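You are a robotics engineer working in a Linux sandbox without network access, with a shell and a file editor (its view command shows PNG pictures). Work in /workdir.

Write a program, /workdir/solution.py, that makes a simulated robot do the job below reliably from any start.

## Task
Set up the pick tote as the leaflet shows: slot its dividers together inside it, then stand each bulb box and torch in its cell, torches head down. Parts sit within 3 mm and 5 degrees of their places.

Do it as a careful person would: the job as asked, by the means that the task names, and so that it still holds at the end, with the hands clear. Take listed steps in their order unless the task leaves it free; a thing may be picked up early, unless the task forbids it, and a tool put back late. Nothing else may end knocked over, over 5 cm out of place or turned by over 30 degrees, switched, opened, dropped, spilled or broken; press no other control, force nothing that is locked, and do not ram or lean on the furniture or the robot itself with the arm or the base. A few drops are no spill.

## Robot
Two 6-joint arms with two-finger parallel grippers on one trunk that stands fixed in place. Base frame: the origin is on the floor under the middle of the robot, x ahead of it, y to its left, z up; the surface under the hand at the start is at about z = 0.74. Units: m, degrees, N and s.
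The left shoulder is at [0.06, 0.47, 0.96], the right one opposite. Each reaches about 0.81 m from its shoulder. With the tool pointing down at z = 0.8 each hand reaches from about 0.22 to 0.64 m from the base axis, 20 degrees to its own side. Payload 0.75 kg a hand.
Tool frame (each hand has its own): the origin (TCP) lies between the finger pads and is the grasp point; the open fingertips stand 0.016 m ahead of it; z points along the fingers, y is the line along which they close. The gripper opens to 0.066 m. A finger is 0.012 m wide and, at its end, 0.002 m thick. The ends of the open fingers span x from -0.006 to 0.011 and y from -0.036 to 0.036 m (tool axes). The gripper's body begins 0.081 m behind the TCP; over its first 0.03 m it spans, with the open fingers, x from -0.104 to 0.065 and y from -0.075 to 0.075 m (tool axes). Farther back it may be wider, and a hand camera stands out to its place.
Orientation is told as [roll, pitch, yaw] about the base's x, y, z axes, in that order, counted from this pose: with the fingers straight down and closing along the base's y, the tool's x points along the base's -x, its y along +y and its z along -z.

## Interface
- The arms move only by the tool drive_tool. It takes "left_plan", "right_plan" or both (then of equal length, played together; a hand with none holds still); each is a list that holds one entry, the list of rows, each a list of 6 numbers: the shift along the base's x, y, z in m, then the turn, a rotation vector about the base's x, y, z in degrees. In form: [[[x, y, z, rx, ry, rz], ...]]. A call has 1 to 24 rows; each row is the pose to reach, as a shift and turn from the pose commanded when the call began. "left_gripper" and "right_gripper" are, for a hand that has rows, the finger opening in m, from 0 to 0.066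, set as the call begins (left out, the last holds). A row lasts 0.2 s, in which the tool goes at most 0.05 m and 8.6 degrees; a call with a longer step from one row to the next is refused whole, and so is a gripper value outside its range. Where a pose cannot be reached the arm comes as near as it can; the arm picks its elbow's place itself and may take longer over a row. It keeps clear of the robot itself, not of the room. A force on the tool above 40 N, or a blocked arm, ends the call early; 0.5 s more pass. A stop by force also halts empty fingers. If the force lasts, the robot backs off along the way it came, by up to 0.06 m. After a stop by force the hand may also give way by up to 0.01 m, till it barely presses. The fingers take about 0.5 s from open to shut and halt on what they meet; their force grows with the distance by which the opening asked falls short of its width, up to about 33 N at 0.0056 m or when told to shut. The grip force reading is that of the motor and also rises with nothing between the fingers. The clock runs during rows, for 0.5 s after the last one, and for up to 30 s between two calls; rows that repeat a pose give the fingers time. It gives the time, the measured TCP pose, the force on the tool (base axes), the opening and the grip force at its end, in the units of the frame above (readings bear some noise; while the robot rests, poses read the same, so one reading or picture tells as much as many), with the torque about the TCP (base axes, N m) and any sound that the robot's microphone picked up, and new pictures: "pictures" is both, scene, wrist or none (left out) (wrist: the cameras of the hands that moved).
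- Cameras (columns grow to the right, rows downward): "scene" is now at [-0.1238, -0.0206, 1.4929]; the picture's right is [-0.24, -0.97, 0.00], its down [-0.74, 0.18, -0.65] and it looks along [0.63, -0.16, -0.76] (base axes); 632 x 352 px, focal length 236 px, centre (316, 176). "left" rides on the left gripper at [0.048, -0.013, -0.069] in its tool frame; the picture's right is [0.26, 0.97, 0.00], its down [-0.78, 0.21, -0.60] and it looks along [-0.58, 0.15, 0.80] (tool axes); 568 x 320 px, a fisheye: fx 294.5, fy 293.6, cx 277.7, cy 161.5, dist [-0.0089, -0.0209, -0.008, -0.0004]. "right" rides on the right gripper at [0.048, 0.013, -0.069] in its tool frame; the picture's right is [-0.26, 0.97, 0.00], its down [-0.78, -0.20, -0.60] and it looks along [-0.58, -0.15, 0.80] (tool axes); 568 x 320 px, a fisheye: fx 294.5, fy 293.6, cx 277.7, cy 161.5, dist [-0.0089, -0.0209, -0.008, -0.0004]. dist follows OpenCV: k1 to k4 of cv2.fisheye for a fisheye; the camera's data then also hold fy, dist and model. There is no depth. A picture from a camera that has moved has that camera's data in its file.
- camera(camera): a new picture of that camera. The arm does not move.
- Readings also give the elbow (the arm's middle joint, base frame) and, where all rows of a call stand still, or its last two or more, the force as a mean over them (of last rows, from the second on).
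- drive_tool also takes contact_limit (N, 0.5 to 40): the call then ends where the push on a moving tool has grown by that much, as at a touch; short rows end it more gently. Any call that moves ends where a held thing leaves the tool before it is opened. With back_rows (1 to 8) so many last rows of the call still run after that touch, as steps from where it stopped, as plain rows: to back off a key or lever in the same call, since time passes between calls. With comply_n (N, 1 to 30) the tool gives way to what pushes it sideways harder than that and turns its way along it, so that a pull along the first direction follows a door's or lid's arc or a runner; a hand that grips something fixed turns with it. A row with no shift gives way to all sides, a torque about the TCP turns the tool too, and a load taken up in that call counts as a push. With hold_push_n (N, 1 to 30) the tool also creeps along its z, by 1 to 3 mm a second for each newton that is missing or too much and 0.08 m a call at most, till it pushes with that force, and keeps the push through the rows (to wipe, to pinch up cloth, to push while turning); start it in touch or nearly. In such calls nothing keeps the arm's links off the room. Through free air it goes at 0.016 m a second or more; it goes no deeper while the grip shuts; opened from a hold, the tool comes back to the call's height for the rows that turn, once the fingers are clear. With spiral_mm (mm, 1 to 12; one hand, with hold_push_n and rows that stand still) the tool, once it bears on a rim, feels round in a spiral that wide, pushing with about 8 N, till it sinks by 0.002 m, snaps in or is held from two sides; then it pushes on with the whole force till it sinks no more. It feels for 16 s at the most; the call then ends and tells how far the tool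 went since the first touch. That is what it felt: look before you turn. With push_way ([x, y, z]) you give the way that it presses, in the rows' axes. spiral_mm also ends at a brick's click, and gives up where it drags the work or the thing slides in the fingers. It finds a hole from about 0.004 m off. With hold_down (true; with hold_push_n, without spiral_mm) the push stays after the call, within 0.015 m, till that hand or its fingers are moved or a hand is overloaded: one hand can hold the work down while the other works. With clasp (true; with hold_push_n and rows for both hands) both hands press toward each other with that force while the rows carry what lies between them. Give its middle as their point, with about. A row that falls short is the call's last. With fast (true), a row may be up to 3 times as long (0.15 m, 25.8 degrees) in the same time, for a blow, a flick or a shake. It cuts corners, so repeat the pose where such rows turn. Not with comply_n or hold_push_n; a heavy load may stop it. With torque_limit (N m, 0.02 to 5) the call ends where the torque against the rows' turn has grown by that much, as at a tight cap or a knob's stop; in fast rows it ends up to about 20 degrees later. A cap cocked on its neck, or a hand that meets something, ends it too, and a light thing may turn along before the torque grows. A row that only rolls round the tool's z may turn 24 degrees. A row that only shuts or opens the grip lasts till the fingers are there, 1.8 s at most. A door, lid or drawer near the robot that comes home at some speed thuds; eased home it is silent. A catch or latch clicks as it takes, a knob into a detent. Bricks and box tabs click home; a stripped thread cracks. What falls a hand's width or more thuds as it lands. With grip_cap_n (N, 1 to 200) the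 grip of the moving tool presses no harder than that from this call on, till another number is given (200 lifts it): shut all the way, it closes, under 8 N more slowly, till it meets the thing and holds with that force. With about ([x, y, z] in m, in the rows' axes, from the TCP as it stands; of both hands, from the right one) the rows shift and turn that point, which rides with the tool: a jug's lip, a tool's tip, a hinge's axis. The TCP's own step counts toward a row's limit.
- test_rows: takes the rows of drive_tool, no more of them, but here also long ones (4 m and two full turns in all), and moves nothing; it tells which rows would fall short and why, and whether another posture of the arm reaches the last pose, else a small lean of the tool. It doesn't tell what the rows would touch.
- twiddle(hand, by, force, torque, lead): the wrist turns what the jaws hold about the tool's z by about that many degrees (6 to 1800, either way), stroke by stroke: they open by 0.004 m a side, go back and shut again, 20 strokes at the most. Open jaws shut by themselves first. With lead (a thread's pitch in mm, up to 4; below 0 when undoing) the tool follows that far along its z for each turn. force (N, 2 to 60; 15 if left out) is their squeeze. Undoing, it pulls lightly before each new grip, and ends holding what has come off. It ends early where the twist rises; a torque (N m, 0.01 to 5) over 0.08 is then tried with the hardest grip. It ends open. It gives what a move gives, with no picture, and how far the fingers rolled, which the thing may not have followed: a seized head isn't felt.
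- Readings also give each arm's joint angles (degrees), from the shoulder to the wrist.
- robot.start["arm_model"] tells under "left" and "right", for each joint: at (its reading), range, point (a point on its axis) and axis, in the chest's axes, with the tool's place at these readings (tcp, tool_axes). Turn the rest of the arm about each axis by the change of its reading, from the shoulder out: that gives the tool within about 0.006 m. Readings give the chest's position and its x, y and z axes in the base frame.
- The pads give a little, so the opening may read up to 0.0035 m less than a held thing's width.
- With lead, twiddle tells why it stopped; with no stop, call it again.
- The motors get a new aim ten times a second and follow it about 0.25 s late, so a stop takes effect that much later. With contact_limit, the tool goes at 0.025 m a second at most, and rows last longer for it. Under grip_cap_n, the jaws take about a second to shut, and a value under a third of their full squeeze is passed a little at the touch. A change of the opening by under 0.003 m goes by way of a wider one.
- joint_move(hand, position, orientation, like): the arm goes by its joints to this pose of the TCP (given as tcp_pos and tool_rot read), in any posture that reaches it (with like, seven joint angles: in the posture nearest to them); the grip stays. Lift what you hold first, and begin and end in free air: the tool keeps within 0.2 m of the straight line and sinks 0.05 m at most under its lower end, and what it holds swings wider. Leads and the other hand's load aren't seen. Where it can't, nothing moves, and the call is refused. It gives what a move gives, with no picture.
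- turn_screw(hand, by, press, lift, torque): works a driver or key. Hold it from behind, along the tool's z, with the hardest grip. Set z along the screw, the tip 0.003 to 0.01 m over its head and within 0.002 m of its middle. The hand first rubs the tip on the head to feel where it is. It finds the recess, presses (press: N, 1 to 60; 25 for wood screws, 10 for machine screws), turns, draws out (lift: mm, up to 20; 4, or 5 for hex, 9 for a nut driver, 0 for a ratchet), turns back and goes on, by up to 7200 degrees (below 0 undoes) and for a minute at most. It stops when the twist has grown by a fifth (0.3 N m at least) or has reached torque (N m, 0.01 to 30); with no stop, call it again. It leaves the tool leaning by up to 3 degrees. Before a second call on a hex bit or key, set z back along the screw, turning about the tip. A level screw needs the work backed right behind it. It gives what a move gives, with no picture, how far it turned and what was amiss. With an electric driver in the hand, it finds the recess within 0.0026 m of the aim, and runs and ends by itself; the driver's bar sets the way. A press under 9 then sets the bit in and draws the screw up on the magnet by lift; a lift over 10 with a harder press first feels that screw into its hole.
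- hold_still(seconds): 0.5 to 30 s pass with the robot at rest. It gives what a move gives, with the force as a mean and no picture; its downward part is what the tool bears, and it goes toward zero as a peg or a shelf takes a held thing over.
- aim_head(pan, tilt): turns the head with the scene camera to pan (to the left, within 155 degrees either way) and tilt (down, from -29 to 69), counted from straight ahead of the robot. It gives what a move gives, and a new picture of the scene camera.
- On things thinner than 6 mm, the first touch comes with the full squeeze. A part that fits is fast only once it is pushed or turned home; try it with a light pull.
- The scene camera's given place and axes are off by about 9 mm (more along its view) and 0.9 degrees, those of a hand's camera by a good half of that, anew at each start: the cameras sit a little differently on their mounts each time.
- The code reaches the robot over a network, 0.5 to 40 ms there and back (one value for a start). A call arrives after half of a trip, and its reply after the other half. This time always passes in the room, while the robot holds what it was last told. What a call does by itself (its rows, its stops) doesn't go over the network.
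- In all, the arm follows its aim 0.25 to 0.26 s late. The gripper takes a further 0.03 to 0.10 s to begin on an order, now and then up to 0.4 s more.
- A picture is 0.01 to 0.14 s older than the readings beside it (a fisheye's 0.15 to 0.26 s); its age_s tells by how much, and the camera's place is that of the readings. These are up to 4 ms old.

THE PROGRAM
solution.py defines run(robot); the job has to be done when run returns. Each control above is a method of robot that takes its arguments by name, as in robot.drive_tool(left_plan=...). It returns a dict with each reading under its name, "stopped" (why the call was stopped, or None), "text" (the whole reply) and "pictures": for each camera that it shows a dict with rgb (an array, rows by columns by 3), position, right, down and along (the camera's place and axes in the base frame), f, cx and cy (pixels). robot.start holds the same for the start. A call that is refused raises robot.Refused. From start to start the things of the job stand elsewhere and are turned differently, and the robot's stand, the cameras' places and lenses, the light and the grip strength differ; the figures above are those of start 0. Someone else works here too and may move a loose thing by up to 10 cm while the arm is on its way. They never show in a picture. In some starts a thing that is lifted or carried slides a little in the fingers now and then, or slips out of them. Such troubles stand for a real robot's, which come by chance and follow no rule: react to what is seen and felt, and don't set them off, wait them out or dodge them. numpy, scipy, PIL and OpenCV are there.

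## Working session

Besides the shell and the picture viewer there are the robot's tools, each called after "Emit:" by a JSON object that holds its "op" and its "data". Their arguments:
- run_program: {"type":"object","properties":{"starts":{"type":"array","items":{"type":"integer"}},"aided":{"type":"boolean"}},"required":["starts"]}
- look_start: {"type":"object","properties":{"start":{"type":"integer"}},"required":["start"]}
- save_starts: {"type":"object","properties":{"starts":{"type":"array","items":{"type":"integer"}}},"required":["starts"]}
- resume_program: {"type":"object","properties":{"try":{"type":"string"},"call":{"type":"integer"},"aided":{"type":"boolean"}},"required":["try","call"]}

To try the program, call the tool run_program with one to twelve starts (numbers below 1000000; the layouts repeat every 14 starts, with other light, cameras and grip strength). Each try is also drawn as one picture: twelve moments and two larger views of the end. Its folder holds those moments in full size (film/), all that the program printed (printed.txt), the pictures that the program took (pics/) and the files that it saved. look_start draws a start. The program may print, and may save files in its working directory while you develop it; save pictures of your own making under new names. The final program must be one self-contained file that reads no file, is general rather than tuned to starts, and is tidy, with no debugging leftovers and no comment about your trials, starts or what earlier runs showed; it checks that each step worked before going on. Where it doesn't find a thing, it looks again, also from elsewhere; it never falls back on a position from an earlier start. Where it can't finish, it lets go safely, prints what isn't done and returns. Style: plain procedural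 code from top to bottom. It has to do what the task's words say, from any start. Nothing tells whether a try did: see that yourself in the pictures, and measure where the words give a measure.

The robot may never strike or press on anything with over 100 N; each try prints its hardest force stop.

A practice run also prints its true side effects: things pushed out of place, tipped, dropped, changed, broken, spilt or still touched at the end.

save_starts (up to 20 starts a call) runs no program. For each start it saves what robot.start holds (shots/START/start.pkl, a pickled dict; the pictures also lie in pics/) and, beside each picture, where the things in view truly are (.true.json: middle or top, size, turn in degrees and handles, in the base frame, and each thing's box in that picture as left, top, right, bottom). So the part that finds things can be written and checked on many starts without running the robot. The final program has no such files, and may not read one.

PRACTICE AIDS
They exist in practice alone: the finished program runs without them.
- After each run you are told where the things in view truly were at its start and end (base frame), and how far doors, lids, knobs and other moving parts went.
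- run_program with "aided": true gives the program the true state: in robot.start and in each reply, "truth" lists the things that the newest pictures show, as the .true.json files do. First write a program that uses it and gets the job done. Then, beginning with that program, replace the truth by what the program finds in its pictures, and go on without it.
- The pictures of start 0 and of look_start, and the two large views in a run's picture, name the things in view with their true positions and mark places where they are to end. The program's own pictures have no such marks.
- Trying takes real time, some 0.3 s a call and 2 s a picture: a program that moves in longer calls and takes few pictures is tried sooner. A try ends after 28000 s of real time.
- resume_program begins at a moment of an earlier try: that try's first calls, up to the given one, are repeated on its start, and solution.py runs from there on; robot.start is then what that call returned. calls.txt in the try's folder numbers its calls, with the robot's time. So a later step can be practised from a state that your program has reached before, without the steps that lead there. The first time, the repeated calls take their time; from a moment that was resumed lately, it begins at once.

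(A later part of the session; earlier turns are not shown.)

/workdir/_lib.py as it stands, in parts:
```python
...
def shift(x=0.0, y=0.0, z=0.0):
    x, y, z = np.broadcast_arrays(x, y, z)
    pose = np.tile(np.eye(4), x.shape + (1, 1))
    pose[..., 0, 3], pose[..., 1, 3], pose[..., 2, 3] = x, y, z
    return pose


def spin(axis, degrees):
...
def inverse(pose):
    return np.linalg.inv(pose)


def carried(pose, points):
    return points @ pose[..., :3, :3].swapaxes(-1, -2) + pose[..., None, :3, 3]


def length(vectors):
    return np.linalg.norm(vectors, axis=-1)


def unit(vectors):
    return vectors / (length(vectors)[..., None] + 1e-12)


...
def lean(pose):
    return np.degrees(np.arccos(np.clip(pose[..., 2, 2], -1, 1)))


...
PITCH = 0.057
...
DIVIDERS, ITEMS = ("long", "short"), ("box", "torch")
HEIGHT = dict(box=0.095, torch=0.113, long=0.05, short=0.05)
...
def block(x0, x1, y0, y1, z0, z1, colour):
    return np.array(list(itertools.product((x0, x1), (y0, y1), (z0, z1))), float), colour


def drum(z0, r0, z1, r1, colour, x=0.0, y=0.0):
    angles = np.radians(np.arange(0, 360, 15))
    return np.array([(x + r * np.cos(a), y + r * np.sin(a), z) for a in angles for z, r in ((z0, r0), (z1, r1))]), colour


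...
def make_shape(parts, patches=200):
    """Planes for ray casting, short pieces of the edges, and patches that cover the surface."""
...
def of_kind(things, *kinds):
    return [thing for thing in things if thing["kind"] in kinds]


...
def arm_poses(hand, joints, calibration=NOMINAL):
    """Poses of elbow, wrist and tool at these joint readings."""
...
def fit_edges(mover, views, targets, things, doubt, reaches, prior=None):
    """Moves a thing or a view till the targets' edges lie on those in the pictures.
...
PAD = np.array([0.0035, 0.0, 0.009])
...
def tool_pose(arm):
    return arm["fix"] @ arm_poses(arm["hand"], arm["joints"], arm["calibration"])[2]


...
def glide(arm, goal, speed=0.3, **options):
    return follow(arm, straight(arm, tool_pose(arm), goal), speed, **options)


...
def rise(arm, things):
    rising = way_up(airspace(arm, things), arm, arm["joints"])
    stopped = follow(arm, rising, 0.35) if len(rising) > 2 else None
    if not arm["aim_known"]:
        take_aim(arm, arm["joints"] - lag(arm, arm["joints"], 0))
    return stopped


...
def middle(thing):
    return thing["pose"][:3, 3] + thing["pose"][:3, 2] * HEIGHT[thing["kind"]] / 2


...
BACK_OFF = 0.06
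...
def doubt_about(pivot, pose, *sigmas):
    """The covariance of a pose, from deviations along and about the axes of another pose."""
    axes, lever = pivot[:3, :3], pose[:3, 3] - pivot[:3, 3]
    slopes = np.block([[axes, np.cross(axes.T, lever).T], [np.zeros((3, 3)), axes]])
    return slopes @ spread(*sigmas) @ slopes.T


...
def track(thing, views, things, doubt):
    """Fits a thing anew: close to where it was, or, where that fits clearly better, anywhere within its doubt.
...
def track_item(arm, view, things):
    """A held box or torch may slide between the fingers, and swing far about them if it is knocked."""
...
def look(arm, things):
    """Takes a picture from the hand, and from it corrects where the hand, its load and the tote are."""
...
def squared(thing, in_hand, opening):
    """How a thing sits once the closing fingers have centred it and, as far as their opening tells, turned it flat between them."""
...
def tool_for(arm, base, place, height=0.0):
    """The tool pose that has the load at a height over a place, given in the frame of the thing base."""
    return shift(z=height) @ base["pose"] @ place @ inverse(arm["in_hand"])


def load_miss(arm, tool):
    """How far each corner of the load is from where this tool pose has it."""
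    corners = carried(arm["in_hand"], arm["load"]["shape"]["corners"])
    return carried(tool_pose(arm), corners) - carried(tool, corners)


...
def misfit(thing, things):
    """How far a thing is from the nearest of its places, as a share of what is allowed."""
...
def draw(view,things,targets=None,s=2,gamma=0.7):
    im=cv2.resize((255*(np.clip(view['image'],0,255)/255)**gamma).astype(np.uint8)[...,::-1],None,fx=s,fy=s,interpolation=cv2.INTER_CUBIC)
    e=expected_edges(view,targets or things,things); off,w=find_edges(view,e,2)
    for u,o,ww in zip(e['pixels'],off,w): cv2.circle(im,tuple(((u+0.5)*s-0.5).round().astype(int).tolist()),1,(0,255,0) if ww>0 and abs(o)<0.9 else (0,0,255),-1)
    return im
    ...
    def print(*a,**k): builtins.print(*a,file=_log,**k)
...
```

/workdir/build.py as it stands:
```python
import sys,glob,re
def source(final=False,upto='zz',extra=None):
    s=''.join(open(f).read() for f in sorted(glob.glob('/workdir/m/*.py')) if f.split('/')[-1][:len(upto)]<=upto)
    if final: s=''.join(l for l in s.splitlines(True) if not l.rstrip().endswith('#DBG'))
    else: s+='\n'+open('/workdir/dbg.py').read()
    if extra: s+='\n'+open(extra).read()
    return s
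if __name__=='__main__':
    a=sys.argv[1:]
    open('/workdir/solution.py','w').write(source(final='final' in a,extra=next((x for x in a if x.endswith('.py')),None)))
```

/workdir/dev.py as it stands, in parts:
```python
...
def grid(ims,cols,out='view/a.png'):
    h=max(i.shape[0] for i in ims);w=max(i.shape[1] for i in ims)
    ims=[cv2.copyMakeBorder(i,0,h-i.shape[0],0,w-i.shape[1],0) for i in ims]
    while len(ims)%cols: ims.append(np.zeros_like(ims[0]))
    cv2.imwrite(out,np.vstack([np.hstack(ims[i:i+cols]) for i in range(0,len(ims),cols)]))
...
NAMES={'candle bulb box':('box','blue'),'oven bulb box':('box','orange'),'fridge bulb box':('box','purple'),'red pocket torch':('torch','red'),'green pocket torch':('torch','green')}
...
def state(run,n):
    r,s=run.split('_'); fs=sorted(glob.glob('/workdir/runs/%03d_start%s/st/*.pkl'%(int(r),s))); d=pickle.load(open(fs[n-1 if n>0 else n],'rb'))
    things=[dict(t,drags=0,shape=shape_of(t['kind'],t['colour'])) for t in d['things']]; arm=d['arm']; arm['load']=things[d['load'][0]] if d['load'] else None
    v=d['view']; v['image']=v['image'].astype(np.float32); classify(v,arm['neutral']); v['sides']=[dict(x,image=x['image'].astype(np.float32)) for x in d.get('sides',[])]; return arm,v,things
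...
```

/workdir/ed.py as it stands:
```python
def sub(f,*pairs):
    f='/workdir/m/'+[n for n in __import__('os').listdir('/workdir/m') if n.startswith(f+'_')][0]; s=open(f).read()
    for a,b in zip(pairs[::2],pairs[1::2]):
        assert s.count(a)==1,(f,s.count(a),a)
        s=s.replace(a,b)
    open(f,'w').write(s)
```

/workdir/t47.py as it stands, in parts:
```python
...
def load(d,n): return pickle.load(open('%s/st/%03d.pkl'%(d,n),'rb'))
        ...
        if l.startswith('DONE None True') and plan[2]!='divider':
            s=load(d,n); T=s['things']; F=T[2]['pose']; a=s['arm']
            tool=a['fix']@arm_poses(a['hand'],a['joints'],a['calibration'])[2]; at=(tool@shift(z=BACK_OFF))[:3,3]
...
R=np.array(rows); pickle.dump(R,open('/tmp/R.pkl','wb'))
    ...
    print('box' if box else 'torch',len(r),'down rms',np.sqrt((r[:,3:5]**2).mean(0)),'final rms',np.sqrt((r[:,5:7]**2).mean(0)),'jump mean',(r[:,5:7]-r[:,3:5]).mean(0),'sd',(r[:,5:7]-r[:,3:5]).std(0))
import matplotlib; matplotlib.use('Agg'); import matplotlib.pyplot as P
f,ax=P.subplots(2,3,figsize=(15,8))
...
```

```bash
cd /workdir && export OMP_NUM_THREADS=1 && python3 - <<'EOF'
s=open('t47.py').read()
s=s.replace("s=load(d,n); T=s['things']; F","s=load(d,n); T=load(d,n+1)['things']; F")
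s=s[:s.index('import matplotlib')]+'''
def plot(x,y,xr,yr,t):
    im=np.full((330,450,3),255,np.uint8)
    X=lambda v:int((v-xr[0])/(xr[1]-xr[0])*449); Y=lambda v:int(329-(v-yr[0])/(yr[1]-yr[0])*329)
    for v in range(-4,5): cv2.line(im,(0,Y(v)),(450,Y(v)),(200,200,200) if v else (0,0,0))
    for v in (range(-4,5) if xr[1]<10 else range(-60,61,30)): cv2.line(im,(X(v),0),(X(v),330),(200,200,200) if v else (0,0,0))
    for a,b in zip(x,y): cv2.circle(im,(X(a),Y(b)),3,(200,0,0),-1)
    cv2.putText(im,t,(5,15),0,0.5,(0,0,200)); cv2.rectangle(im,(0,0),(449,329),0); return im
ims=[]
for box in (1,0):
    r=R[R[:,0]==box]
    ims+=[plot(r[:,1],r[:,5]-r[:,3],(-80,80),(-4,4),'jump u vs tilt'),plot(r[:,3],r[:,5],(-4,4),(-4,4),'final u vs down u'),plot(r[:,4],r[:,6],(-4,4),(-4,4),'final w vs down w')]
grid(ims,3)
'''
open('t47.py','w').write(s)
EOF
python3 t47.py runs/019_start* runs/018_start{32,39,35,28,29}
```

```text
box 81 down rms [0.65 0.66] final rms [1.2  0.84] jump mean [-0.84  0.08] sd [1.18 0.63]
torch 72 down rms [0.62 0.58] final rms [0.84 0.83] jump mean [0.03 0.01] sd [0.75 0.49]
```

View /workdir/view/a.png

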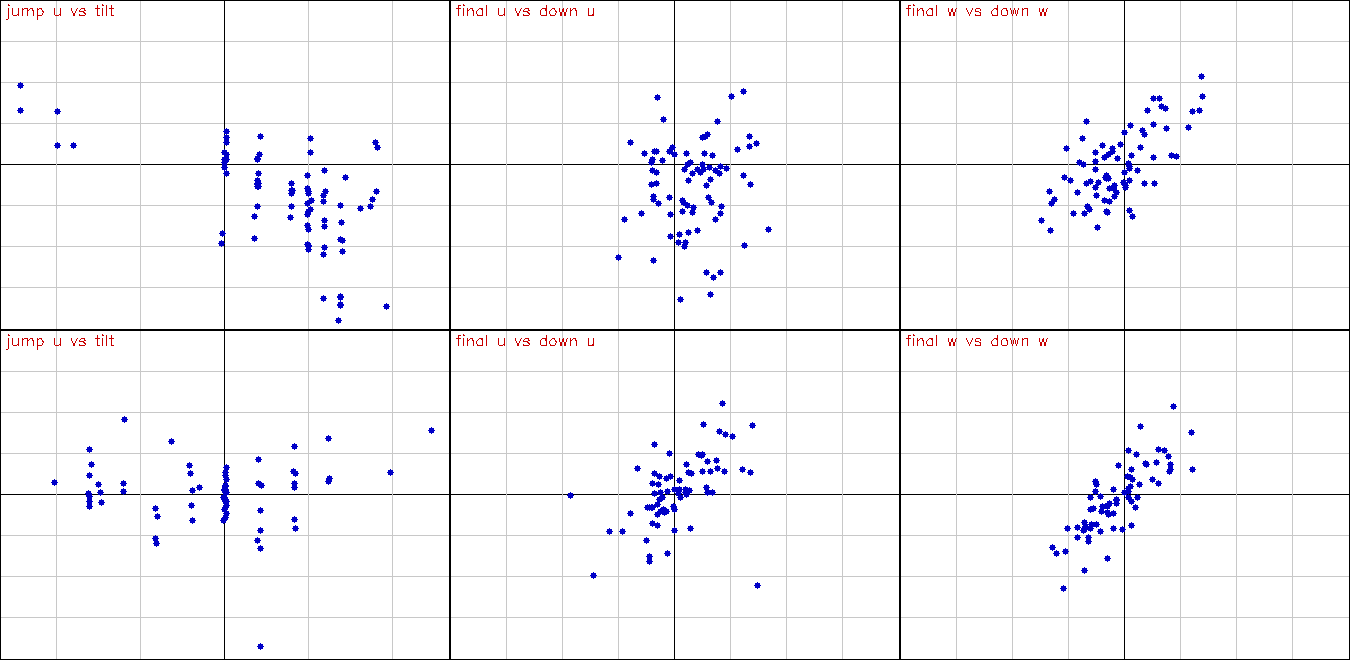

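```bash
cd /workdir && export OMP_NUM_THREADS=1 && cat > t48.py <<'EOF'
from dev import *
import re
def load(d,n): return pickle.load(open('%s/st/%03d.pkl'%(d,n),'rb'))
def rel(tr,colour,near):
    ld=[t for t in tr if t['name']=='pick tote'] ; it=[t for t in tr if NAMES.get(t['name'],(0,0))[1]==colour]
    if not ld or not it: return None
    F=shift(*ld[0]['centre'][:2])@spin('z',ld[0]['yaw']+90)@shift(0.0028); P=[carried(inverse(F),np.array([t['centre']]))[0] for t in it]
    k=np.argmin([length(p[:2]-near[:2]) for p in P]); return P[k],it[k]
rows=[]
for d in sys.argv[1:]:
    n=0
    for l in open(d+'/dbg.txt'):
        if l.startswith('  look'): n=int(l.split()[1])
        if l.startswith('PLAN'): plan=l.split(); down=[]
        if l.startswith('    lowered 0.0035') or l.startswith('    steer'): low=np.array(re.findall(r'-?\d+\.\d*',l.split('[',1)[1]),float)[:6]
        if l.startswith('    down'): down.append(np.array(re.findall(r'-?\d+\.\d*',l),float))
        if l.startswith('DONE None True') and plan[2]=='bulb':
            s=load(d,n); T=load(d,n+1)['things']; F=T[2]['pose']; a=s['arm']
            tool=a['fix']@arm_poses(a['hand'],a['joints'],a['calibration'])[2]; at=(tool@shift(z=BACK_OFF))[:3,3]
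            th=min([t for t in T if t['colour']==plan[1] and t['kind'] in ITEMS],key=lambda t:length(t['pose'][:2,3]-at[:2]))
            c=carried(inverse(F),(th['pose']@shift(z=HEIGHT[th['kind']]/2))[None,:3,3])[0]
            g=np.array([np.sign(c[0])*PITCH/2,(np.floor(c[1]/PITCH)+0.5)*PITCH]); e=(c[:2]-g)*1e3
            w=unit(tool[:3,1]*[1,1,0])[:2]; u=np.array([-w[1],w[0]]); u*=np.sign(u@(-tool[:2,0]*-tool[2,2]+tool[:2,2]*1e-3)) or 1
            tilt=np.degrees(np.arctan2(tool[:2,2]@u,-tool[2,2])); H=HEIGHT[th['kind']]/2*1e3
            cen=lambda dn:dn[:2]+np.array([np.radians(dn[4]),-np.radians(dn[3])])*H
            p=load(d,n-1); r0=rel(p['view']['truth'],plan[1],g); r1=rel(s['view']['truth'],plan[1],g)
            if r0 is None or r1 is None: continue
            gh=(inverse(p['arm']['in_hand'])@np.r_[PAD,1])[2]
            rows.append((tilt,gh*1e3,cen(low)@u,(r0[0][:2]-g)@u*1e3,low[2]+3.5,r0[0][2]*1e3-800,r0[1]['tilt'],cen(down[-1])@u,down[-1][2],e@u,(r1[0][:2]-g)@u*1e3,int(d[-2:]),n))
R=np.array(rows); R=R[np.argsort(R[:,0])]
print('tilt gripH | low est u, true u, est z, true z, true tilt | down u, z | final est u, true u')
for lo,hi in ((-90,-20),(-5,5),(5,20),(20,32),(32,45),(45,90)):
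    r=R[(R[:,0]>lo)&(R[:,0]<hi)]; print(len(r),r[:,:11].mean(0).round(1),'sd est-true low %.2f'%(r[:,2]-r[:,3]).std())
print(R[(R[:,0]>32)&(R[:,0]<45)].round(1))
EOF
python3 t48.py runs/019_start* runs/018_start{32,39,35,28,29}
```

```text
tilt gripH | low est u, true u, est z, true z, true tilt | down u, z | final est u, true u
5 [-63.7  79.8  -0.1   0.5   3.3   4.6   0.4  -0.4   0.1   0.7   0.3] sd est-true low 0.54
12 [ 0.2 80.8 -0.1 -0.6  4.   5.   0.4 -0.1 -0.6 -0.2 -0.3] sd est-true low 0.70
14 [11.8 72.   0.4 -0.1  3.3  4.1  0.3 -0.  -0.  -0.5 -0.5] sd est-true low 0.62
23 [28.4 86.9  0.2 -0.5  3.7  4.2  0.4  0.4  0.2 -0.6 -0.3] sd est-true low 0.54
20 [38.9 83.1  0.3 -0.7  3.4  3.8  0.9  0.7  0.4 -1.2 -0.9] sd est-true low 0.97
7 [53.4 87.6 -0.4 -0.7  3.3  3.7  0.7  0.6  0.1 -0.3  0.1] sd est-true low 1.08
[[ 35.2  73.1  -0.1  -0.5   4.6   5.    1.    0.2   0.9  -2.   -1.5  28.  112. ]
 [ 35.2  70.9   0.9  -1.3   2.4   3.    1.    1.7   0.2  -1.6  -1.3  28.   99. ]
 [ 35.4  70.7   0.2  -0.5   3.8   4.    1.    1.3   0.7   0.5   0.5  51.  114. ]
 [ 35.5  72.2  -0.3  -0.4   2.7   3.    1.    1.1   0.6   0.4   0.5  28.  120. ]
 [ 35.5  81.1   0.    0.5   5.2   5.    0.   -0.3   0.8  -0.5  -0.5  44.   72. ]
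 [ 35.7  82.6   0.3  -0.5   1.6   2.    1.    1.2  -0.2  -0.3   0.5  45.  103. ]
 [ 35.7  71.9  -0.9  -2.3   2.7   3.    1.    0.4   0.1  -1.6  -2.3  42.  103. ]
 [ 35.8  70.8   0.3  -1.5   3.6   4.    1.    0.3   0.6  -1.   -1.5  52.   57. ]
 [ 35.9  70.4  -0.   -0.5   5.1   5.    1.    1.3   0.6   0.7   1.5  35.  133. ]
 [ 40.6  92.5   0.9  -1.3   2.6   3.    1.    0.6  -0.2  -3.2  -2.3  54.   74. ]
 [ 41.2  91.2   0.9  -1.3   4.3   5.    1.    1.3   0.3  -2.   -1.3  54.  100. ]
 [ 41.2  90.2   0.1  -0.5   1.6   2.    1.    1.4  -0.1  -0.5   0.5  54.  108. ]
 [ 41.2  89.6   0.8  -1.3   3.9   4.    0.    0.1   0.5  -3.3  -2.3  51.  106. ]
 [ 41.3  88.4   0.3  -2.3   2.3   3.    1.    0.8   0.3  -2.6  -2.3  54.   82. ]
 [ 41.3  92.1   0.6  -1.3   3.8   5.    1.    0.6   0.   -2.6  -2.3  54.   90. ]
 [ 41.5  88.1  -0.4  -0.5   4.    4.    1.    0.6   0.4  -0.4  -0.5  45.   87. ]
 [ 41.8  90.6   1.    0.5   4.3   4.    1.    0.6   0.5  -0.8  -0.5  35.  125. ]
 [ 42.   90.8   0.7  -0.5   2.3   3.    1.    0.2   0.6  -1.9  -2.5  39.   76. ]
 [ 42.2  90.7   0.6  -0.5   1.4   2.    1.    0.8   0.   -1.   -0.5  53.   78. ]
 [ 42.9  94.6   0.5   1.5   5.9   6.    1.    0.2   0.7  -0.1   0.5  50.   76. ]]
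```

```bash
cd /workdir && python3 -c "
import json
for t in json.load(open('shots/0/pics/000_scene.true.json'))['things']: print({k:t[k] for k in t if k!='box'})" | grep -i "bulb\|torch\|tote" | cut -c1-250; grep -n "def box_shape" -A14 m/b_shapes.py; grep -n "^THICKNESS\|^HEIGHT\|^SHAPE_ERROR" m/*.py; grep -n "def sharpen" -A22 m/h_items.py
```

```text
{'name': 'candle bulb box', 'centre': [0.379, -0.261, 0.796], 'size': [0.042, 0.042, 0.095], 'yaw': 159.0, 'tilt': 0, 'foot_top_z': [0.749, 0.844]}
{'name': 'candle bulb box', 'centre': [0.32, 0.166, 0.796], 'size': [0.042, 0.042, 0.095], 'yaw': -107.0, 'tilt': 0, 'foot_top_z': [0.749, 0.844]}
{'name': 'oven bulb box', 'centre': [0.385, 0.263, 0.796], 'size': [0.042, 0.042, 0.095], 'yaw': -165.0, 'tilt': 0, 'foot_top_z': [0.749, 0.844]}
{'name': 'fridge bulb box', 'centre': [0.618, -0.317, 0.792], 'size': [0.042, 0.042, 0.095], 'yaw': -123.0, 'tilt': 19, 'foot_top_z': [0.74, 0.843]}
{'name': 'red pocket torch', 'centre': [0.491, -0.394, 0.805], 'size': [0.041, 0.041, 0.113], 'yaw': 166.0, 'tilt': 0, 'foot_top_z': [0.749, 0.862]}
{'name': 'green pocket torch', 'centre': [0.455, -0.326, 0.805], 'size': [0.041, 0.041, 0.113], 'yaw': -179.0, 'tilt': 0, 'foot_top_z': [0.749, 0.862]}
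{'name': 'green pocket torch', 'centre': [0.397, -0.579, 0.757], 'size': [0.041, 0.041, 0.113], 'yaw': 155.0, 'tilt': 95, 'foot_top_z': [0.73, 0.785]}
{'name': 'red pocket torch', 'centre': [0.569, -0.191, 0.805], 'size': [0.041, 0.041, 0.113], 'yaw': -176.0, 'tilt': 0, 'foot_top_z': [0.749, 0.862]}
{'name': 'pick tote', 'centre': [0.466, -0.08, 0.777], 'size': [0.249, 0.132, 0.057], 'yaw': -90.0, 'tilt': 0, 'foot_top_z': [0.749, 0.806]}
{'name': 'tote kit board', 'centre': [0.443, -0.08, 0.751], 'size': [0.8, 0.29, 0.023], 'yaw': -90.0, 'tilt': 0, 'foot_top_z': [0.74, 0.763]}
116:def box_shape(colour):
117-    """A bulb box, with no patches where the bulb is printed on it."""
118-    layers = ((0, 2e-5, colour), (2e-5, 0.021, "white"), (0.021, 0.095, colour))
119-    parts = [block(-0.021, 0.021, -0.021, 0.021, *layer) for layer in layers]
120-    shape = make_shape(parts + [drum(0.094, 0.0088, 0.0951, 0.0088, "white")], 280)
121-    across, z = np.abs(shape["points"][:, :2]), shape["points"][:, 2]
122-    return only_patches(shape, (np.hypot(across.min(1), 0.7 * (z - 0.063)) > 0.011) & ((z < 0.094) | (length(across) > 0.009)))
123-
124-
125-def torch_shape(colour):
126-    """A torch on its head. The straight parts of its shiny body mirror what is round them."""
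127-    sheen = colour + "_sheen"
128-    return make_shape([drum(0, 0.0205, 0.008, 0.0205, "black"), drum(0.008, 0.02, 0.0285, 0.02, sheen),
129-                       drum(0.0285, 0.02, 0.0424, 0.0133, colour), drum(0.0424, 0.0133, 0.1, 0.0133, sheen),
130-                       drum(0.1, 0.0139, 0.11, 0.0136, "black"), drum(0.11, 0.0069, 0.113, 0.0065, "black")], 280)
m/b_shapes.py:18:HEIGHT = dict(box=0.095, torch=0.113, long=0.05, short=0.05)
m/b_shapes.py:19:THICKNESS = dict(box=0.042, torch=0.025, long=0.003, short=0.003)
m/d_vision.py:67:SHAPE_ERROR = 0.0003
105:def sharpen(thing, views, things, doubt):
106-    """Fits a thing to its edges, as standing upright on the ground where it nearly does. Returns the share of edges that agree."""
107-    views = [view for view in views if cropped(view, middle(thing), 0.06)]
108-    if not views:
109-        return 0.0
110-    agree, expected, _ = fit_edges(thing, views, [thing], things, doubt, (5, 3, 2))
111-    ground = ground_map(things)
112-    upright = shift(*middle(thing)) @ spin("z", heading(thing["pose"])) @ shift(z=-HEIGHT[thing["kind"]] / 2)
113-    standing = rested(thing, ground, upright)
114-    if lean(thing["pose"]) < 7 and abs(standing[2, 3] - upright[2, 3]) < 0.006:
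115-        thing["pose"] = standing
116-        agree, expected, _ = fit_edges(thing, views, [thing], things, spread(4, 4, 0.3, 0.1, 0.1, 10), (3, 2))
117-    return agree / (expected + 5)
118-
119-
120-def obstacles(things, thing):
121-    return [other for other in without(things, thing) if other["kind"] not in ("table", "board")]
122-
123-
124-def search_item(thing, views, things):
125-    """Looks for a thing all over the table. Returns whether it was found."""
126-    others, ground = obstacles(things, thing), ground_map(things)
127-    best = 0
```

```bash
cd /workdir && export OMP_NUM_THREADS=1 && cat > t49.py <<'EOF'
from dev import *
import re
def rel(tr,colour,near):
    ld=[t for t in tr if t['name']=='pick tote'] ; it=[t for t in tr if NAMES.get(t['name'],(0,0))[1]==colour]
    if not ld or not it: return None
    F=shift(*ld[0]['centre'][:2])@spin('z',ld[0]['yaw']+90)@shift(0.0028); P=[carried(inverse(F),np.array([t['centre']]))[0] for t in it]
    return P[np.argmin([length(p[:2]-near[:2]) for p in P])]
def bshape(colour,h,top):
    layers = ((0, 2e-5, colour), (2e-5, 0.021, "white"), (0.021, top, colour))
    return make_shape([block(-h,h,-h,h,*l) for l in layers]+[drum(0.094, 0.0088, top+0.0001, 0.0088, "white")],280)
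V=[(0.021,0.095),(0.0208,0.095),(0.0206,0.095),(0.0208,0.0948)]; SH={(c,v):bshape(c,*v) for c in ('blue','orange','purple') for v in V}
rows=[]
for d in sys.argv[1:]:
    n=0; run='%d_%s'%(int(d[5:8]),d.split('start')[1])
    for l in open(d+'/dbg.txt'):
        if l.startswith('  look'): n=int(l.split()[1])
        if l.startswith('PLAN'): plan=l.split()
        if l.startswith('DONE None True') and plan[2]=='bulb':
            arm,v,T=state(run,n-1); th=arm['load']; F=T[2]['pose']; tool=tool_pose(arm); P0=th['pose']
            w=unit(tool[:3,1]*[1,1,0])[:2]; u=np.array([-w[1],w[0]]); u*=np.sign(u@(-tool[:2,0]*-tool[2,2]+tool[:2,2]*1e-3)) or 1
            tilt=np.degrees(np.arctan2(tool[:2,2]@u,-tool[2,2])); row=[tilt]
            for var in V:
                th['shape']=SH[th['colour'],var]; th['pose']=P0
                for _ in range(2): a,e,_=fit_edges(th,[v],[th],T,doubt_about(tool@shift(*PAD),th['pose'],2.5,0.6,3,1,4,1),(5,3,2,2))
                c=carried(inverse(F),middle(th)[None])[0]; r=rel(v['truth'],plan[1],c)
                if r is None: break
                row+=[(c-r)[:2]@u*1e3,(middle(th)[2]-r[2])*1e3,a/e]
            else: rows.append(row)
R=np.array(rows)
for lo,hi in ((-90,-20),(-5,5),(5,20),(20,32),(32,45),(45,90)):
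    r=R[(R[:,0]>lo)&(R[:,0]<hi)]; print(len(r),r.mean(0).round(2))
print('rms',np.sqrt((R**2).mean(0)).round(2))
EOF
python3 t49.py runs/019_start* runs/018_start{32,39,35,28,29}
```

```text
5 [-63.19  -0.35  -0.76   0.87  -0.1   -0.32   0.86   0.31   0.19   0.86  -0.11  -0.13   0.86]
12 [ 0.14  0.52 -0.55  0.73  0.09  0.05  0.75 -0.15  0.53  0.75  0.18  0.2   0.73]
14 [12.14  0.63 -0.34  0.9   0.09  0.06  0.9  -0.45  0.47  0.89  0.09  0.26  0.9 ]
23 [28.34  0.76 -0.08  0.91  0.01  0.29  0.92 -0.74  0.65  0.92  0.01  0.48  0.92]
20 [38.88  0.95  0.17  0.85  0.21  0.34  0.85 -0.63  0.52  0.86  0.2   0.53  0.85]
7 [52.95  0.3  -0.29  0.81 -0.61 -0.21  0.82 -1.49  0.11  0.83 -0.61 -0.1   0.82]
rms [33.53  1.06  0.66  0.86  0.83  0.62  0.87  1.04  0.69  0.87  0.79  0.72  0.86]
```

```bash
cd /workdir && ls runs/019_start42 && grep -h "^CHECK" runs/019_start*/dbg.txt | awk '{print $NF}' | sort -n | tail -12 | tr '\n' ' '; grep -n "def make_thing" -A8 m/b_shapes.py; sed -n 1,30p m/b_shapes.py; grep -n "^PLAN\|^DONE\|^The\|CHECK.*True" runs/019_start54/dbg.txt | cut -c1-150 | sed -n 9,60p
```

```text
calls.txt
dbg.txt
film
film.png
pics
printed.txt
servo.pkl
solution.py
st
0.58 0.58 0.62 0.62 0.64 0.64 0.64 0.65 0.66 0.68 0.69 0.73 162:def make_thing(kind, shape, pose, colour=None):
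163-    return dict(kind=kind, shape=shape, pose=pose, colour=colour, placed=False, astray=False, grudge=0, drags=0)
164-
165-
166-def without(things, *left_out):
167-    return [thing for thing in things if not any(thing is other for other in left_out)]
168-
169-
170-def of_kind(things, *kinds):


# ---------------------------------------------------------------- shapes, each a set of convex parts

COLOURS = dict(tote=(62, 64, 74), board=(135, 140, 138), wood=(150, 95, 22), white=(205, 205, 200),
               yellow=(200, 165, 50), black=(42, 42, 44), blue=(45, 90, 175), orange=(200, 95, 45),
               purple=(90, 45, 150), red=(125, 18, 20), green=(20, 85, 32), handle=(70, 115, 175), tape=(185, 125, 55),
               paper=(215, 215, 210), red_sheen=(135, 60, 60), green_sheen=(55, 100, 62))
TINT = {name: k for k, name in enumerate(COLOURS)}
PALETTE = np.array(list(COLOURS.values()), float)

TABLE_Z, BOARD_Z, FLOOR_Z, RIM_Z = 0.74, 0.749, 0.753, 0.805
BOARD_HALF = np.array([0.145, 0.4])
PITCH = 0.057
STANDS = [("long", -0.1, 0.0), ("short", -0.06, 0.205), ("short", 0.015, 0.205), ("short", 0.09, 0.205)]
TOTE_AHEAD = 0.025
DIVIDERS, ITEMS = ("long", "short"), ("box", "torch")
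HEIGHT = dict(box=0.095, torch=0.113, long=0.05, short=0.05)
THICKNESS = dict(box=0.042, torch=0.025, long=0.003, short=0.003)


def block(x0, x1, y0, y1, z0, z1, colour):
    return np.array(list(itertools.product((x0, x1), (y0, y1), (z0, z1))), float), colour


def drum(z0, r0, z1, r1, colour, x=0.0, y=0.0):
    angles = np.radians(np.arange(0, 360, 15))
    return np.array([(x + r * np.cos(a), y + r * np.sin(a), z) for a in angles for z, r in ((z0, r0), (z1, r1))]), colour


340:PLAN purple bulb box [0.67 0.02 0.74] lean 12 left cost 5.7 tilt 50 slant -0.20 None
411:DONE None True misfit 0.99
412:PLAN blue bulb box [ 0.64 -0.09  0.75] lean 0 right cost 2.9 tilt 42 slant -0.00 None
468:DONE None False misfit 9.00
469:PLAN purple bulb box [ 0.55 -0.01  0.75] lean 0 right cost 1.6 tilt 42 slant -0.00 None
533:DONE None True misfit 1.10
534:PLAN purple bulb box [ 0.55 -0.02  0.75] lean 0 right cost 1.5 tilt 42 slant 0.00 None
586:DONE None True misfit 0.95
587:PLAN purple bulb box [ 0.55 -0.02  0.75] lean 0 right cost 1.5 tilt 42 slant -0.00 None
644:DONE None True misfit 0.99
645:PLAN purple bulb box [ 0.55 -0.02  0.75] lean 0 right cost 1.4 tilt 42 slant -0.00 None
720:DONE None True misfit 0.66
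721:PLAN orange bulb box [0.68 0.17 0.74] lean 0 left cost 1.0 tilt 42 slant -0.00 None
775:DONE None True misfit 0.28
776:PLAN blue bulb box [0.59 0.37 0.75] lean 0 left cost 0.6 tilt 29 slant 0.00 None
825:DONE None True misfit 0.44
826:PLAN blue bulb box [0.4  0.   0.75] lean 0 left cost 0.3 tilt 11 slant 0.00 None
884:DONE None True misfit 0.22
885:PLAN red torch [ 0.51 -0.24  0.75] lean 0 right cost 1.9 tilt 11 slant 0.00 None
941:DONE None False misfit 9.00
942:PLAN red torch [ 0.44 -0.39  0.76] lean 89 right cost 1.0 tilt 41 slant -0.08 None
955:DONE the way to it is blocked False misfit 9.00
956:The red torch: the way to it is blocked.
957:PLAN red torch [ 0.44 -0.38  0.76] lean 93 right cost 1.1 tilt 45 slant 0.08 None
967:DONE it is not where it was False misfit 9.00
968:The red torch: it is not where it was.
977:PLAN red torch [ 0.44 -0.38  0.76] lean 93 right cost 1.6 tilt 46 slant 0.09 None
1054:DONE None True misfit 0.49
1055:PLAN green torch [ 0.63 -0.2   0.75] lean 0 right cost 1.6 tilt 35 slant -0.00 None
1132:DONE None True misfit 0.51
1133:PLAN green torch [ 0.38 -0.1   0.75] lean 0 left cost 0.4 tilt 23 slant 0.00 None
1207:DONE None True misfit 0.59
1208:PLAN red torch [ 0.4  -0.02  0.75] lean 0 left cost 0.1 tilt 12 slant 0.00 None
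1265:DONE None True misfit 0.37
1350:The tote is set up.
```

```bash
cd /workdir && python3 - <<'EOF'
from ed import sub
sub('b','block(-0.021, 0.021, -0.021, 0.021, *layer)','block(-0.0208, 0.0208, -0.0208, 0.0208, *layer)',
 'block(-0.25, 0.55, -1.0, 1.0, -0.04','block(-0.25, 0.55, -1.0, 0.62, -0.04',
 'grudge=0, drags=0)','grudge=0, drags=0, retries=0)',
 'TOTE_AHEAD = 0.025\n','TOTE_AHEAD = 0.025\nWELL_ON_TABLE = 0.5\n')
sub('i','''    centres = centres[np.argsort(''','''    centres = centres[np.abs(centres[:, 1] - board[0]["pose"][1, 3]) < WELL_ON_TABLE]
    centres = centres[np.argsort(''',
'''            if gain < 0.025 or (depth''','''            if gain < 0.025 or abs((middle(thing) + way)[1] - of_kind(things, "board")[0]["pose"][1, 3]) > WELL_ON_TABLE:
                continue
            if (depth''')
sub('j','''    thing, pads = arm["load"], tool_pose(arm) @ shift(*PAD)
    start, fits = thing["pose"], []
    for swing in (0, -14, 14, -28, 28, -42, 42):
        thing["pose"] = pads @ spin("y", swing) @ inverse(pads) @ start
        share = track(thing, [view], things, doubt_about(pads, thing["pose"], 2.5, 0.6, 3, 1, 4, 1))
        if swing == 0 and (share is None or share > 0.55):
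            return
        fits.append((0.66 if swing == 0 else share or 0, thing["pose"]))
''','''    thing, tool = arm["load"], tool_pose(arm)
    pads, flat = tool @ shift(*PAD), tool @ squared(thing, arm["in_hand"], 0)
    share = track(thing, [view], things, doubt_about(pads, thing["pose"], 2.5, 0.6, 3, 1, 4, 1))
    if share is None or share > 0.55:
        return
    fits = [(max(share + 0.25, 0.55), thing["pose"])]
    for swing, skew in ((0, 1), (0, 6), (-14, 1), (14, 1), (-28, 1), (28, 1), (-42, 1), (42, 1)):
        thing["pose"] = pads @ spin("y", swing) @ inverse(pads) @ flat
        fits.append((track(thing, [view], things, doubt_about(pads, thing["pose"], 2.5, 0.6, 3, skew, 4, skew)) or 0, thing["pose"]))
''',
'''    """A held box or torch may slide between the fingers, and swing far about them if it is knocked."""''',
'''    """A held box or torch may slide between the fingers, turn flat between them, or swing far about them if it is knocked."""''',
'''    rise(arm, things)
    look(arm, things)
    return None if holds''','''    rise(arm, things)
    arm["in_hand"] = squared(thing, in_hand, arm["opening"])
    look(arm, things)
    return None if holds''',
'''    arm["load"], thing["placed"] = thing, False
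    arm["in_hand"] = squared(thing, inverse(tool_pose(arm)) @ thing["pose"], arm["opening"])
''','''    in_hand = inverse(tool_pose(arm)) @ thing["pose"]
    arm["load"], arm["in_hand"], thing["placed"] = thing, squared(thing, in_hand, arm["opening"]), False
''',
'''    for again in range(3):
        if again:
            glide(arm, tool_for(arm, base, place, 0.004), 0.1, free=False)
        glide(arm, tool_for(arm, base, place, -0.0015), 0.08, free=False)
''','''    lead = np.zeros(2)
    for again in range(5):
        if again:
            glide(arm, shift(*lead) @ tool_for(arm, base, place, 0.004), 0.1, free=False)
        glide(arm, shift(*lead) @ tool_for(arm, base, place, -0.0015), 0.08, free=False)
        miss = load_miss(arm, tool_for(arm, base, place)).mean(0)[:2]
''',
'''        if thing["kind"] in DIVIDERS or length(load_miss(arm, tool_for(arm, base, place)).mean(0)[:2]) < 0.0015:
            break
''','''        if thing["kind"] in DIVIDERS or base["kind"] == "board" or length(miss) < 0.001 + 0.0002 * again:
            break
        lead = np.clip(lead - 0.4 * miss, -0.0015, 0.0015)
''')
sub('k','''    print("DONE", trouble, thing["placed"], "misfit %.2f" % misfit(thing, things))  #DBG
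    if trouble:
''','''    print("DONE", trouble, thing["placed"], "misfit %.2f" % misfit(thing, things))  #DBG
    if thing["placed"] and misfit(thing, things) > min(0.65 + 0.05 * thing["retries"], 0.9):
        trouble, thing["placed"], thing["retries"] = trouble or "it is off the middle of its place", False, thing["retries"] + 1
    if trouble:
''','''    if thing["placed"] and misfit(thing, things) > 0.75:
        thing["placed"] = False
''','',
'''misfit(thing, things) < 0.8''','''misfit(thing, things) < min(0.76 + 0.05 * thing["retries"], 0.95)''')
EOF
sed -i 's/dict(t,drags=0,shape/dict(t,drags=0,retries=0,shape/' dev.py
cat > t51.py <<'EOF'
from dev import *
run=sys.argv[1]; ims=[]
for n in map(int,sys.argv[2:]):
    arm,v,T=state(run,n); th=arm['load']; t=time.time()
    with contextlib.redirect_stdout(io.StringIO()) as o: track_item(arm,v,T)
    print(n,o.getvalue().splitlines()[-1],'%.1fs'%(time.time()-t),(middle(th)*1e3).round(),round(lean(th['pose'])),[(t['centre'],t['tilt']) for t in v['truth'] if NAMES.get(t['name'],(0,0))[1]==th['colour']])
    ims.append(draw(v,T,[th],s=1.2))
grid(ims,2)
EOF
OMP_NUM_THREADS=1 python3 t51.py 19_48 59 60 62 96 | cut -c1-250; OMP_NUM_THREADS=1 python3 t43.py runs/019_start* | cut -c1-200
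```

```text
59       swings [0.55 0.96 0.99 0.93 0.62 0.92 0.41 0.1  0.43] 3.6s [689. 107. 917.] 90 [([0.311, -0.358, 0.796], 0), ([0.687, 0.113, 0.916], 90)]
60       swings [0.55 0.93 0.96 0.92 0.65 0.47 0.6  0.45 0.47] 4.2s [343. -82. 924.] 90 [([0.311, -0.358, 0.796], 0), ([0.342, -0.077, 0.924], 90)]
62       swings [0.55 0.99 0.98 0.98 0.7  0.98 0.61 0.27 0.54] 4.2s [342. -80. 804.] 90 [([0.311, -0.358, 0.796], 0), ([0.342, -0.075, 0.804], 90)]
96       swings [0.55 0.96 0.96 0.96 0.65 0.96 0.59 0.48 0.59] 3.4s [403. 439. 768.] 80 [([0.311, -0.358, 0.796], 0), ([0.401, 0.444, 0.767], 80)]
019_start48 looks 33-34 long divider [-2. -2.  0.] 0 0 | short divider [0.46 0.02 0.75] lean 0 right cost 0.3 tilt 16 slant -0.00 None w 0.066
019_start48 looks 33-34 pick tote [-2. -2.  0.] 0 0 | short divider [0.46 0.02 0.75] lean 0 right cost 0.3 tilt 16 slant -0.00 None w 0.066
019_start50 looks 35-36 pick tote [-2.  2.  0.] 0 0 | short divider [0.46 0.18 0.75] lean 0 left cost 0.8 tilt 32 slant 0.00 None w 0.066
019_start51 looks 51-52 long divider [1. 2. 0.] 0 0 | short divider [0.32 0.06 0.75] lean 0 right cost 0.1 tilt 7 slant -0.00 None w 0.023
019_start53 looks 25-26 long divider [1. 2. 0.] 0 0 | short divider [0.33 0.18 0.75] lean 0 right cost 1.1 tilt 32 slant 0.00 None w 0.023
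```

View /workdir/view/a.png

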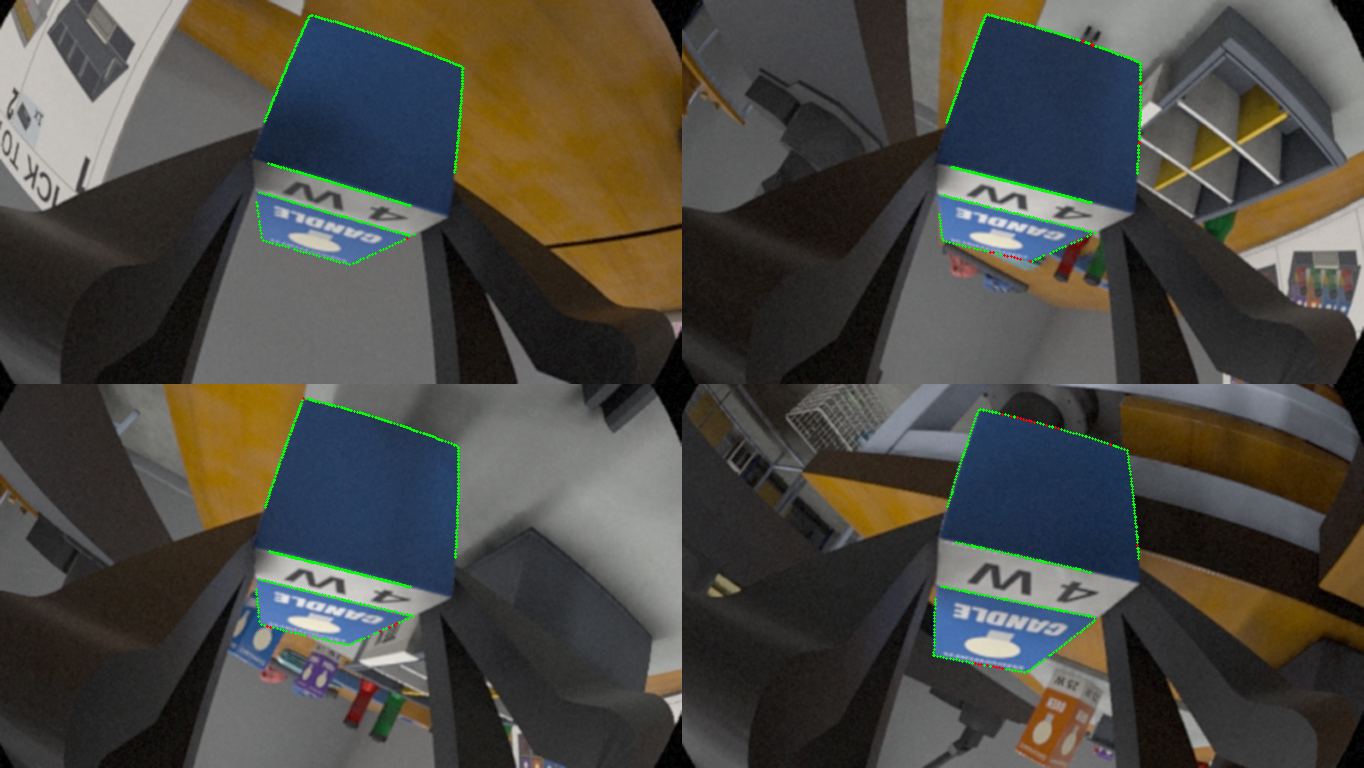

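```bash
cd /workdir && export OMP_NUM_THREADS=1 && sed -i 's/max(share + 0.25, 0.55)/max(share + 0.25, 0.66)/' m/j_handle.py && cat t43.py; sed -n 938,980p runs/019_start54/dbg.txt | grep -v "settle\|anchor\|tote " | cut -c1-150
```

```text
import sys,glob,pickle,numpy as np
# t43.py rundirs : moments at which things not held moved (truth)
for d in sys.argv[1:]:
    last={}; plans={}; n=0; p=''
    for l in open(d+'/dbg.txt'):
        if l.startswith('PLAN'): p=l.strip()[5:90]
        if l.startswith('  look'): plans[int(l.split()[1])]=p
    for f in sorted(glob.glob(d+'/st/*.pkl')):
        s=pickle.load(open(f,'rb')); n=int(f[-7:-4]); seen={}
        for t in [t for t in s['view'].get('truth') or [] if 'shirt' not in t['name']]: seen.setdefault(t['name'],[]).append(t)
        for name,ts in seen.items():
            word={'candle':'blue','oven':'orange','fridge':'purple'}.get(name.split()[0],name.split()[0])
            for t in ts:
                c=np.array(t['centre']); old=last.setdefault(name,[]); k=min(old,key=lambda o:np.linalg.norm(o[0]-c),default=None)
                dist=np.linalg.norm(k[0]-c) if k else 9
                own=any(plans.get(m,'').startswith(word) for m in range(k[1]+1 if k else n,n+1))
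                if k and not own and (dist>0.0022 and (dist<0.03 or len(ts)==1 and word in('orange','purple','pick','tote','blue') and name!='candle bulb box') or dist<0.03 and abs(k[2]-t['tilt'])>3): print(d[5:],'looks %d-%d'%(k[1],n),name,((c-k[0])*1e3).round(),k[2],t['tilt'],'|',plans.get(n),'w %.3f'%s['arm']['opening'])
                if k and dist<0.03: old.remove(k) if False else old.__delitem__([id(o) for o in old].index(id(k)))
                if len(ts)==1 and word in('orange','purple','pick','long','tote'): old.clear()
                old.append((c,n,t['tilt']))
      track red 130/155 [-0.8  0.1  0.   0.  -0.   0. ]
      track red 134/155 [-1.   0.1 -0.1  0.   0.   0.4]
      track red 134/155 [-1.   0.1 -0.1  0.   0.   0.4]
DONE None False misfit 9.00
PLAN red torch [ 0.44 -0.39  0.76] lean 89 right cost 1.0 tilt 41 slant -0.08 None
  look 134 right t=972 [-25.  19. 100.  33.  85.  58.] w 0.0658
      track red 33/133 [-0.2  0.3  0.2  0.  -0.   0.1]
      track red 89/133 [-0.1  2.9 -0.2  1.2  0.3  2.5]
      track red 89/128 [-0.1  2.7  0.2  1.3  0.2  2.4]
  look 135 right t=977 [-25.  36. 100.  35.  74.  46.] w 0.0447
      track red 155/251 [-0.1 -0.2  0.1  0.3  0.   0.2]
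      track red 185/250 [-0.3 -0.1  1.9  2.8 -0.4  0.1]
      track red 185/252 [-0.3 -0.1  1.8  2.8 -0.4  0.1]
DONE the way to it is blocked False misfit 9.00
The red torch: the way to it is blocked.
PLAN red torch [ 0.44 -0.38  0.76] lean 93 right cost 1.1 tilt 45 slant 0.08 None
  look 136 right t=995 [ -25.   24.   97.   36.   88. -125.] w 0.0658
      track red 14/48 [ 0.3  0.   0.1  0.   0.  -0.1]
      track red 15/46 [ 0.6  0.1  0.6  0.2 -0.  -0.1]
      track red 14/46 [ 0.6  0.2  0.6  0.1 -0.  -0.1]
      track red 14/46 [ 0.6  0.2  0.6  0.1  0.  -0.1]
      track red 14/46 [ 0.6  0.1  0.6  0.2 -0.  -0.1]
      track red 12/45 [ 1.4  1.1  2.9  1.1  0.4 -0.6]
DONE it is not where it was False misfit 9.00
The red torch: it is not where it was.
   search red [ 0.45 -0.39  0.75] lean 84 value 0.69 share 0.84 fit 0.57 merit 1.41
  look 137 right t=1005 [ 35.  -4. 125. -31.  64.  30.] w 0.0658
  look 138 right t=1010 [ 27.  27.  81. -17.  94.  70.] w 0.0658
   search red [ 0.44 -0.38  0.76] lean 91 value 5.98 share 0.86 fit 0.67 merit 1.53
PLAN red torch [ 0.44 -0.38  0.76] lean 93 right cost 1.6 tilt 46 slant 0.09 None
  look 139 right t=1024 [ -24.   22.   97.   36.   89. -122.] w 0.0658
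```

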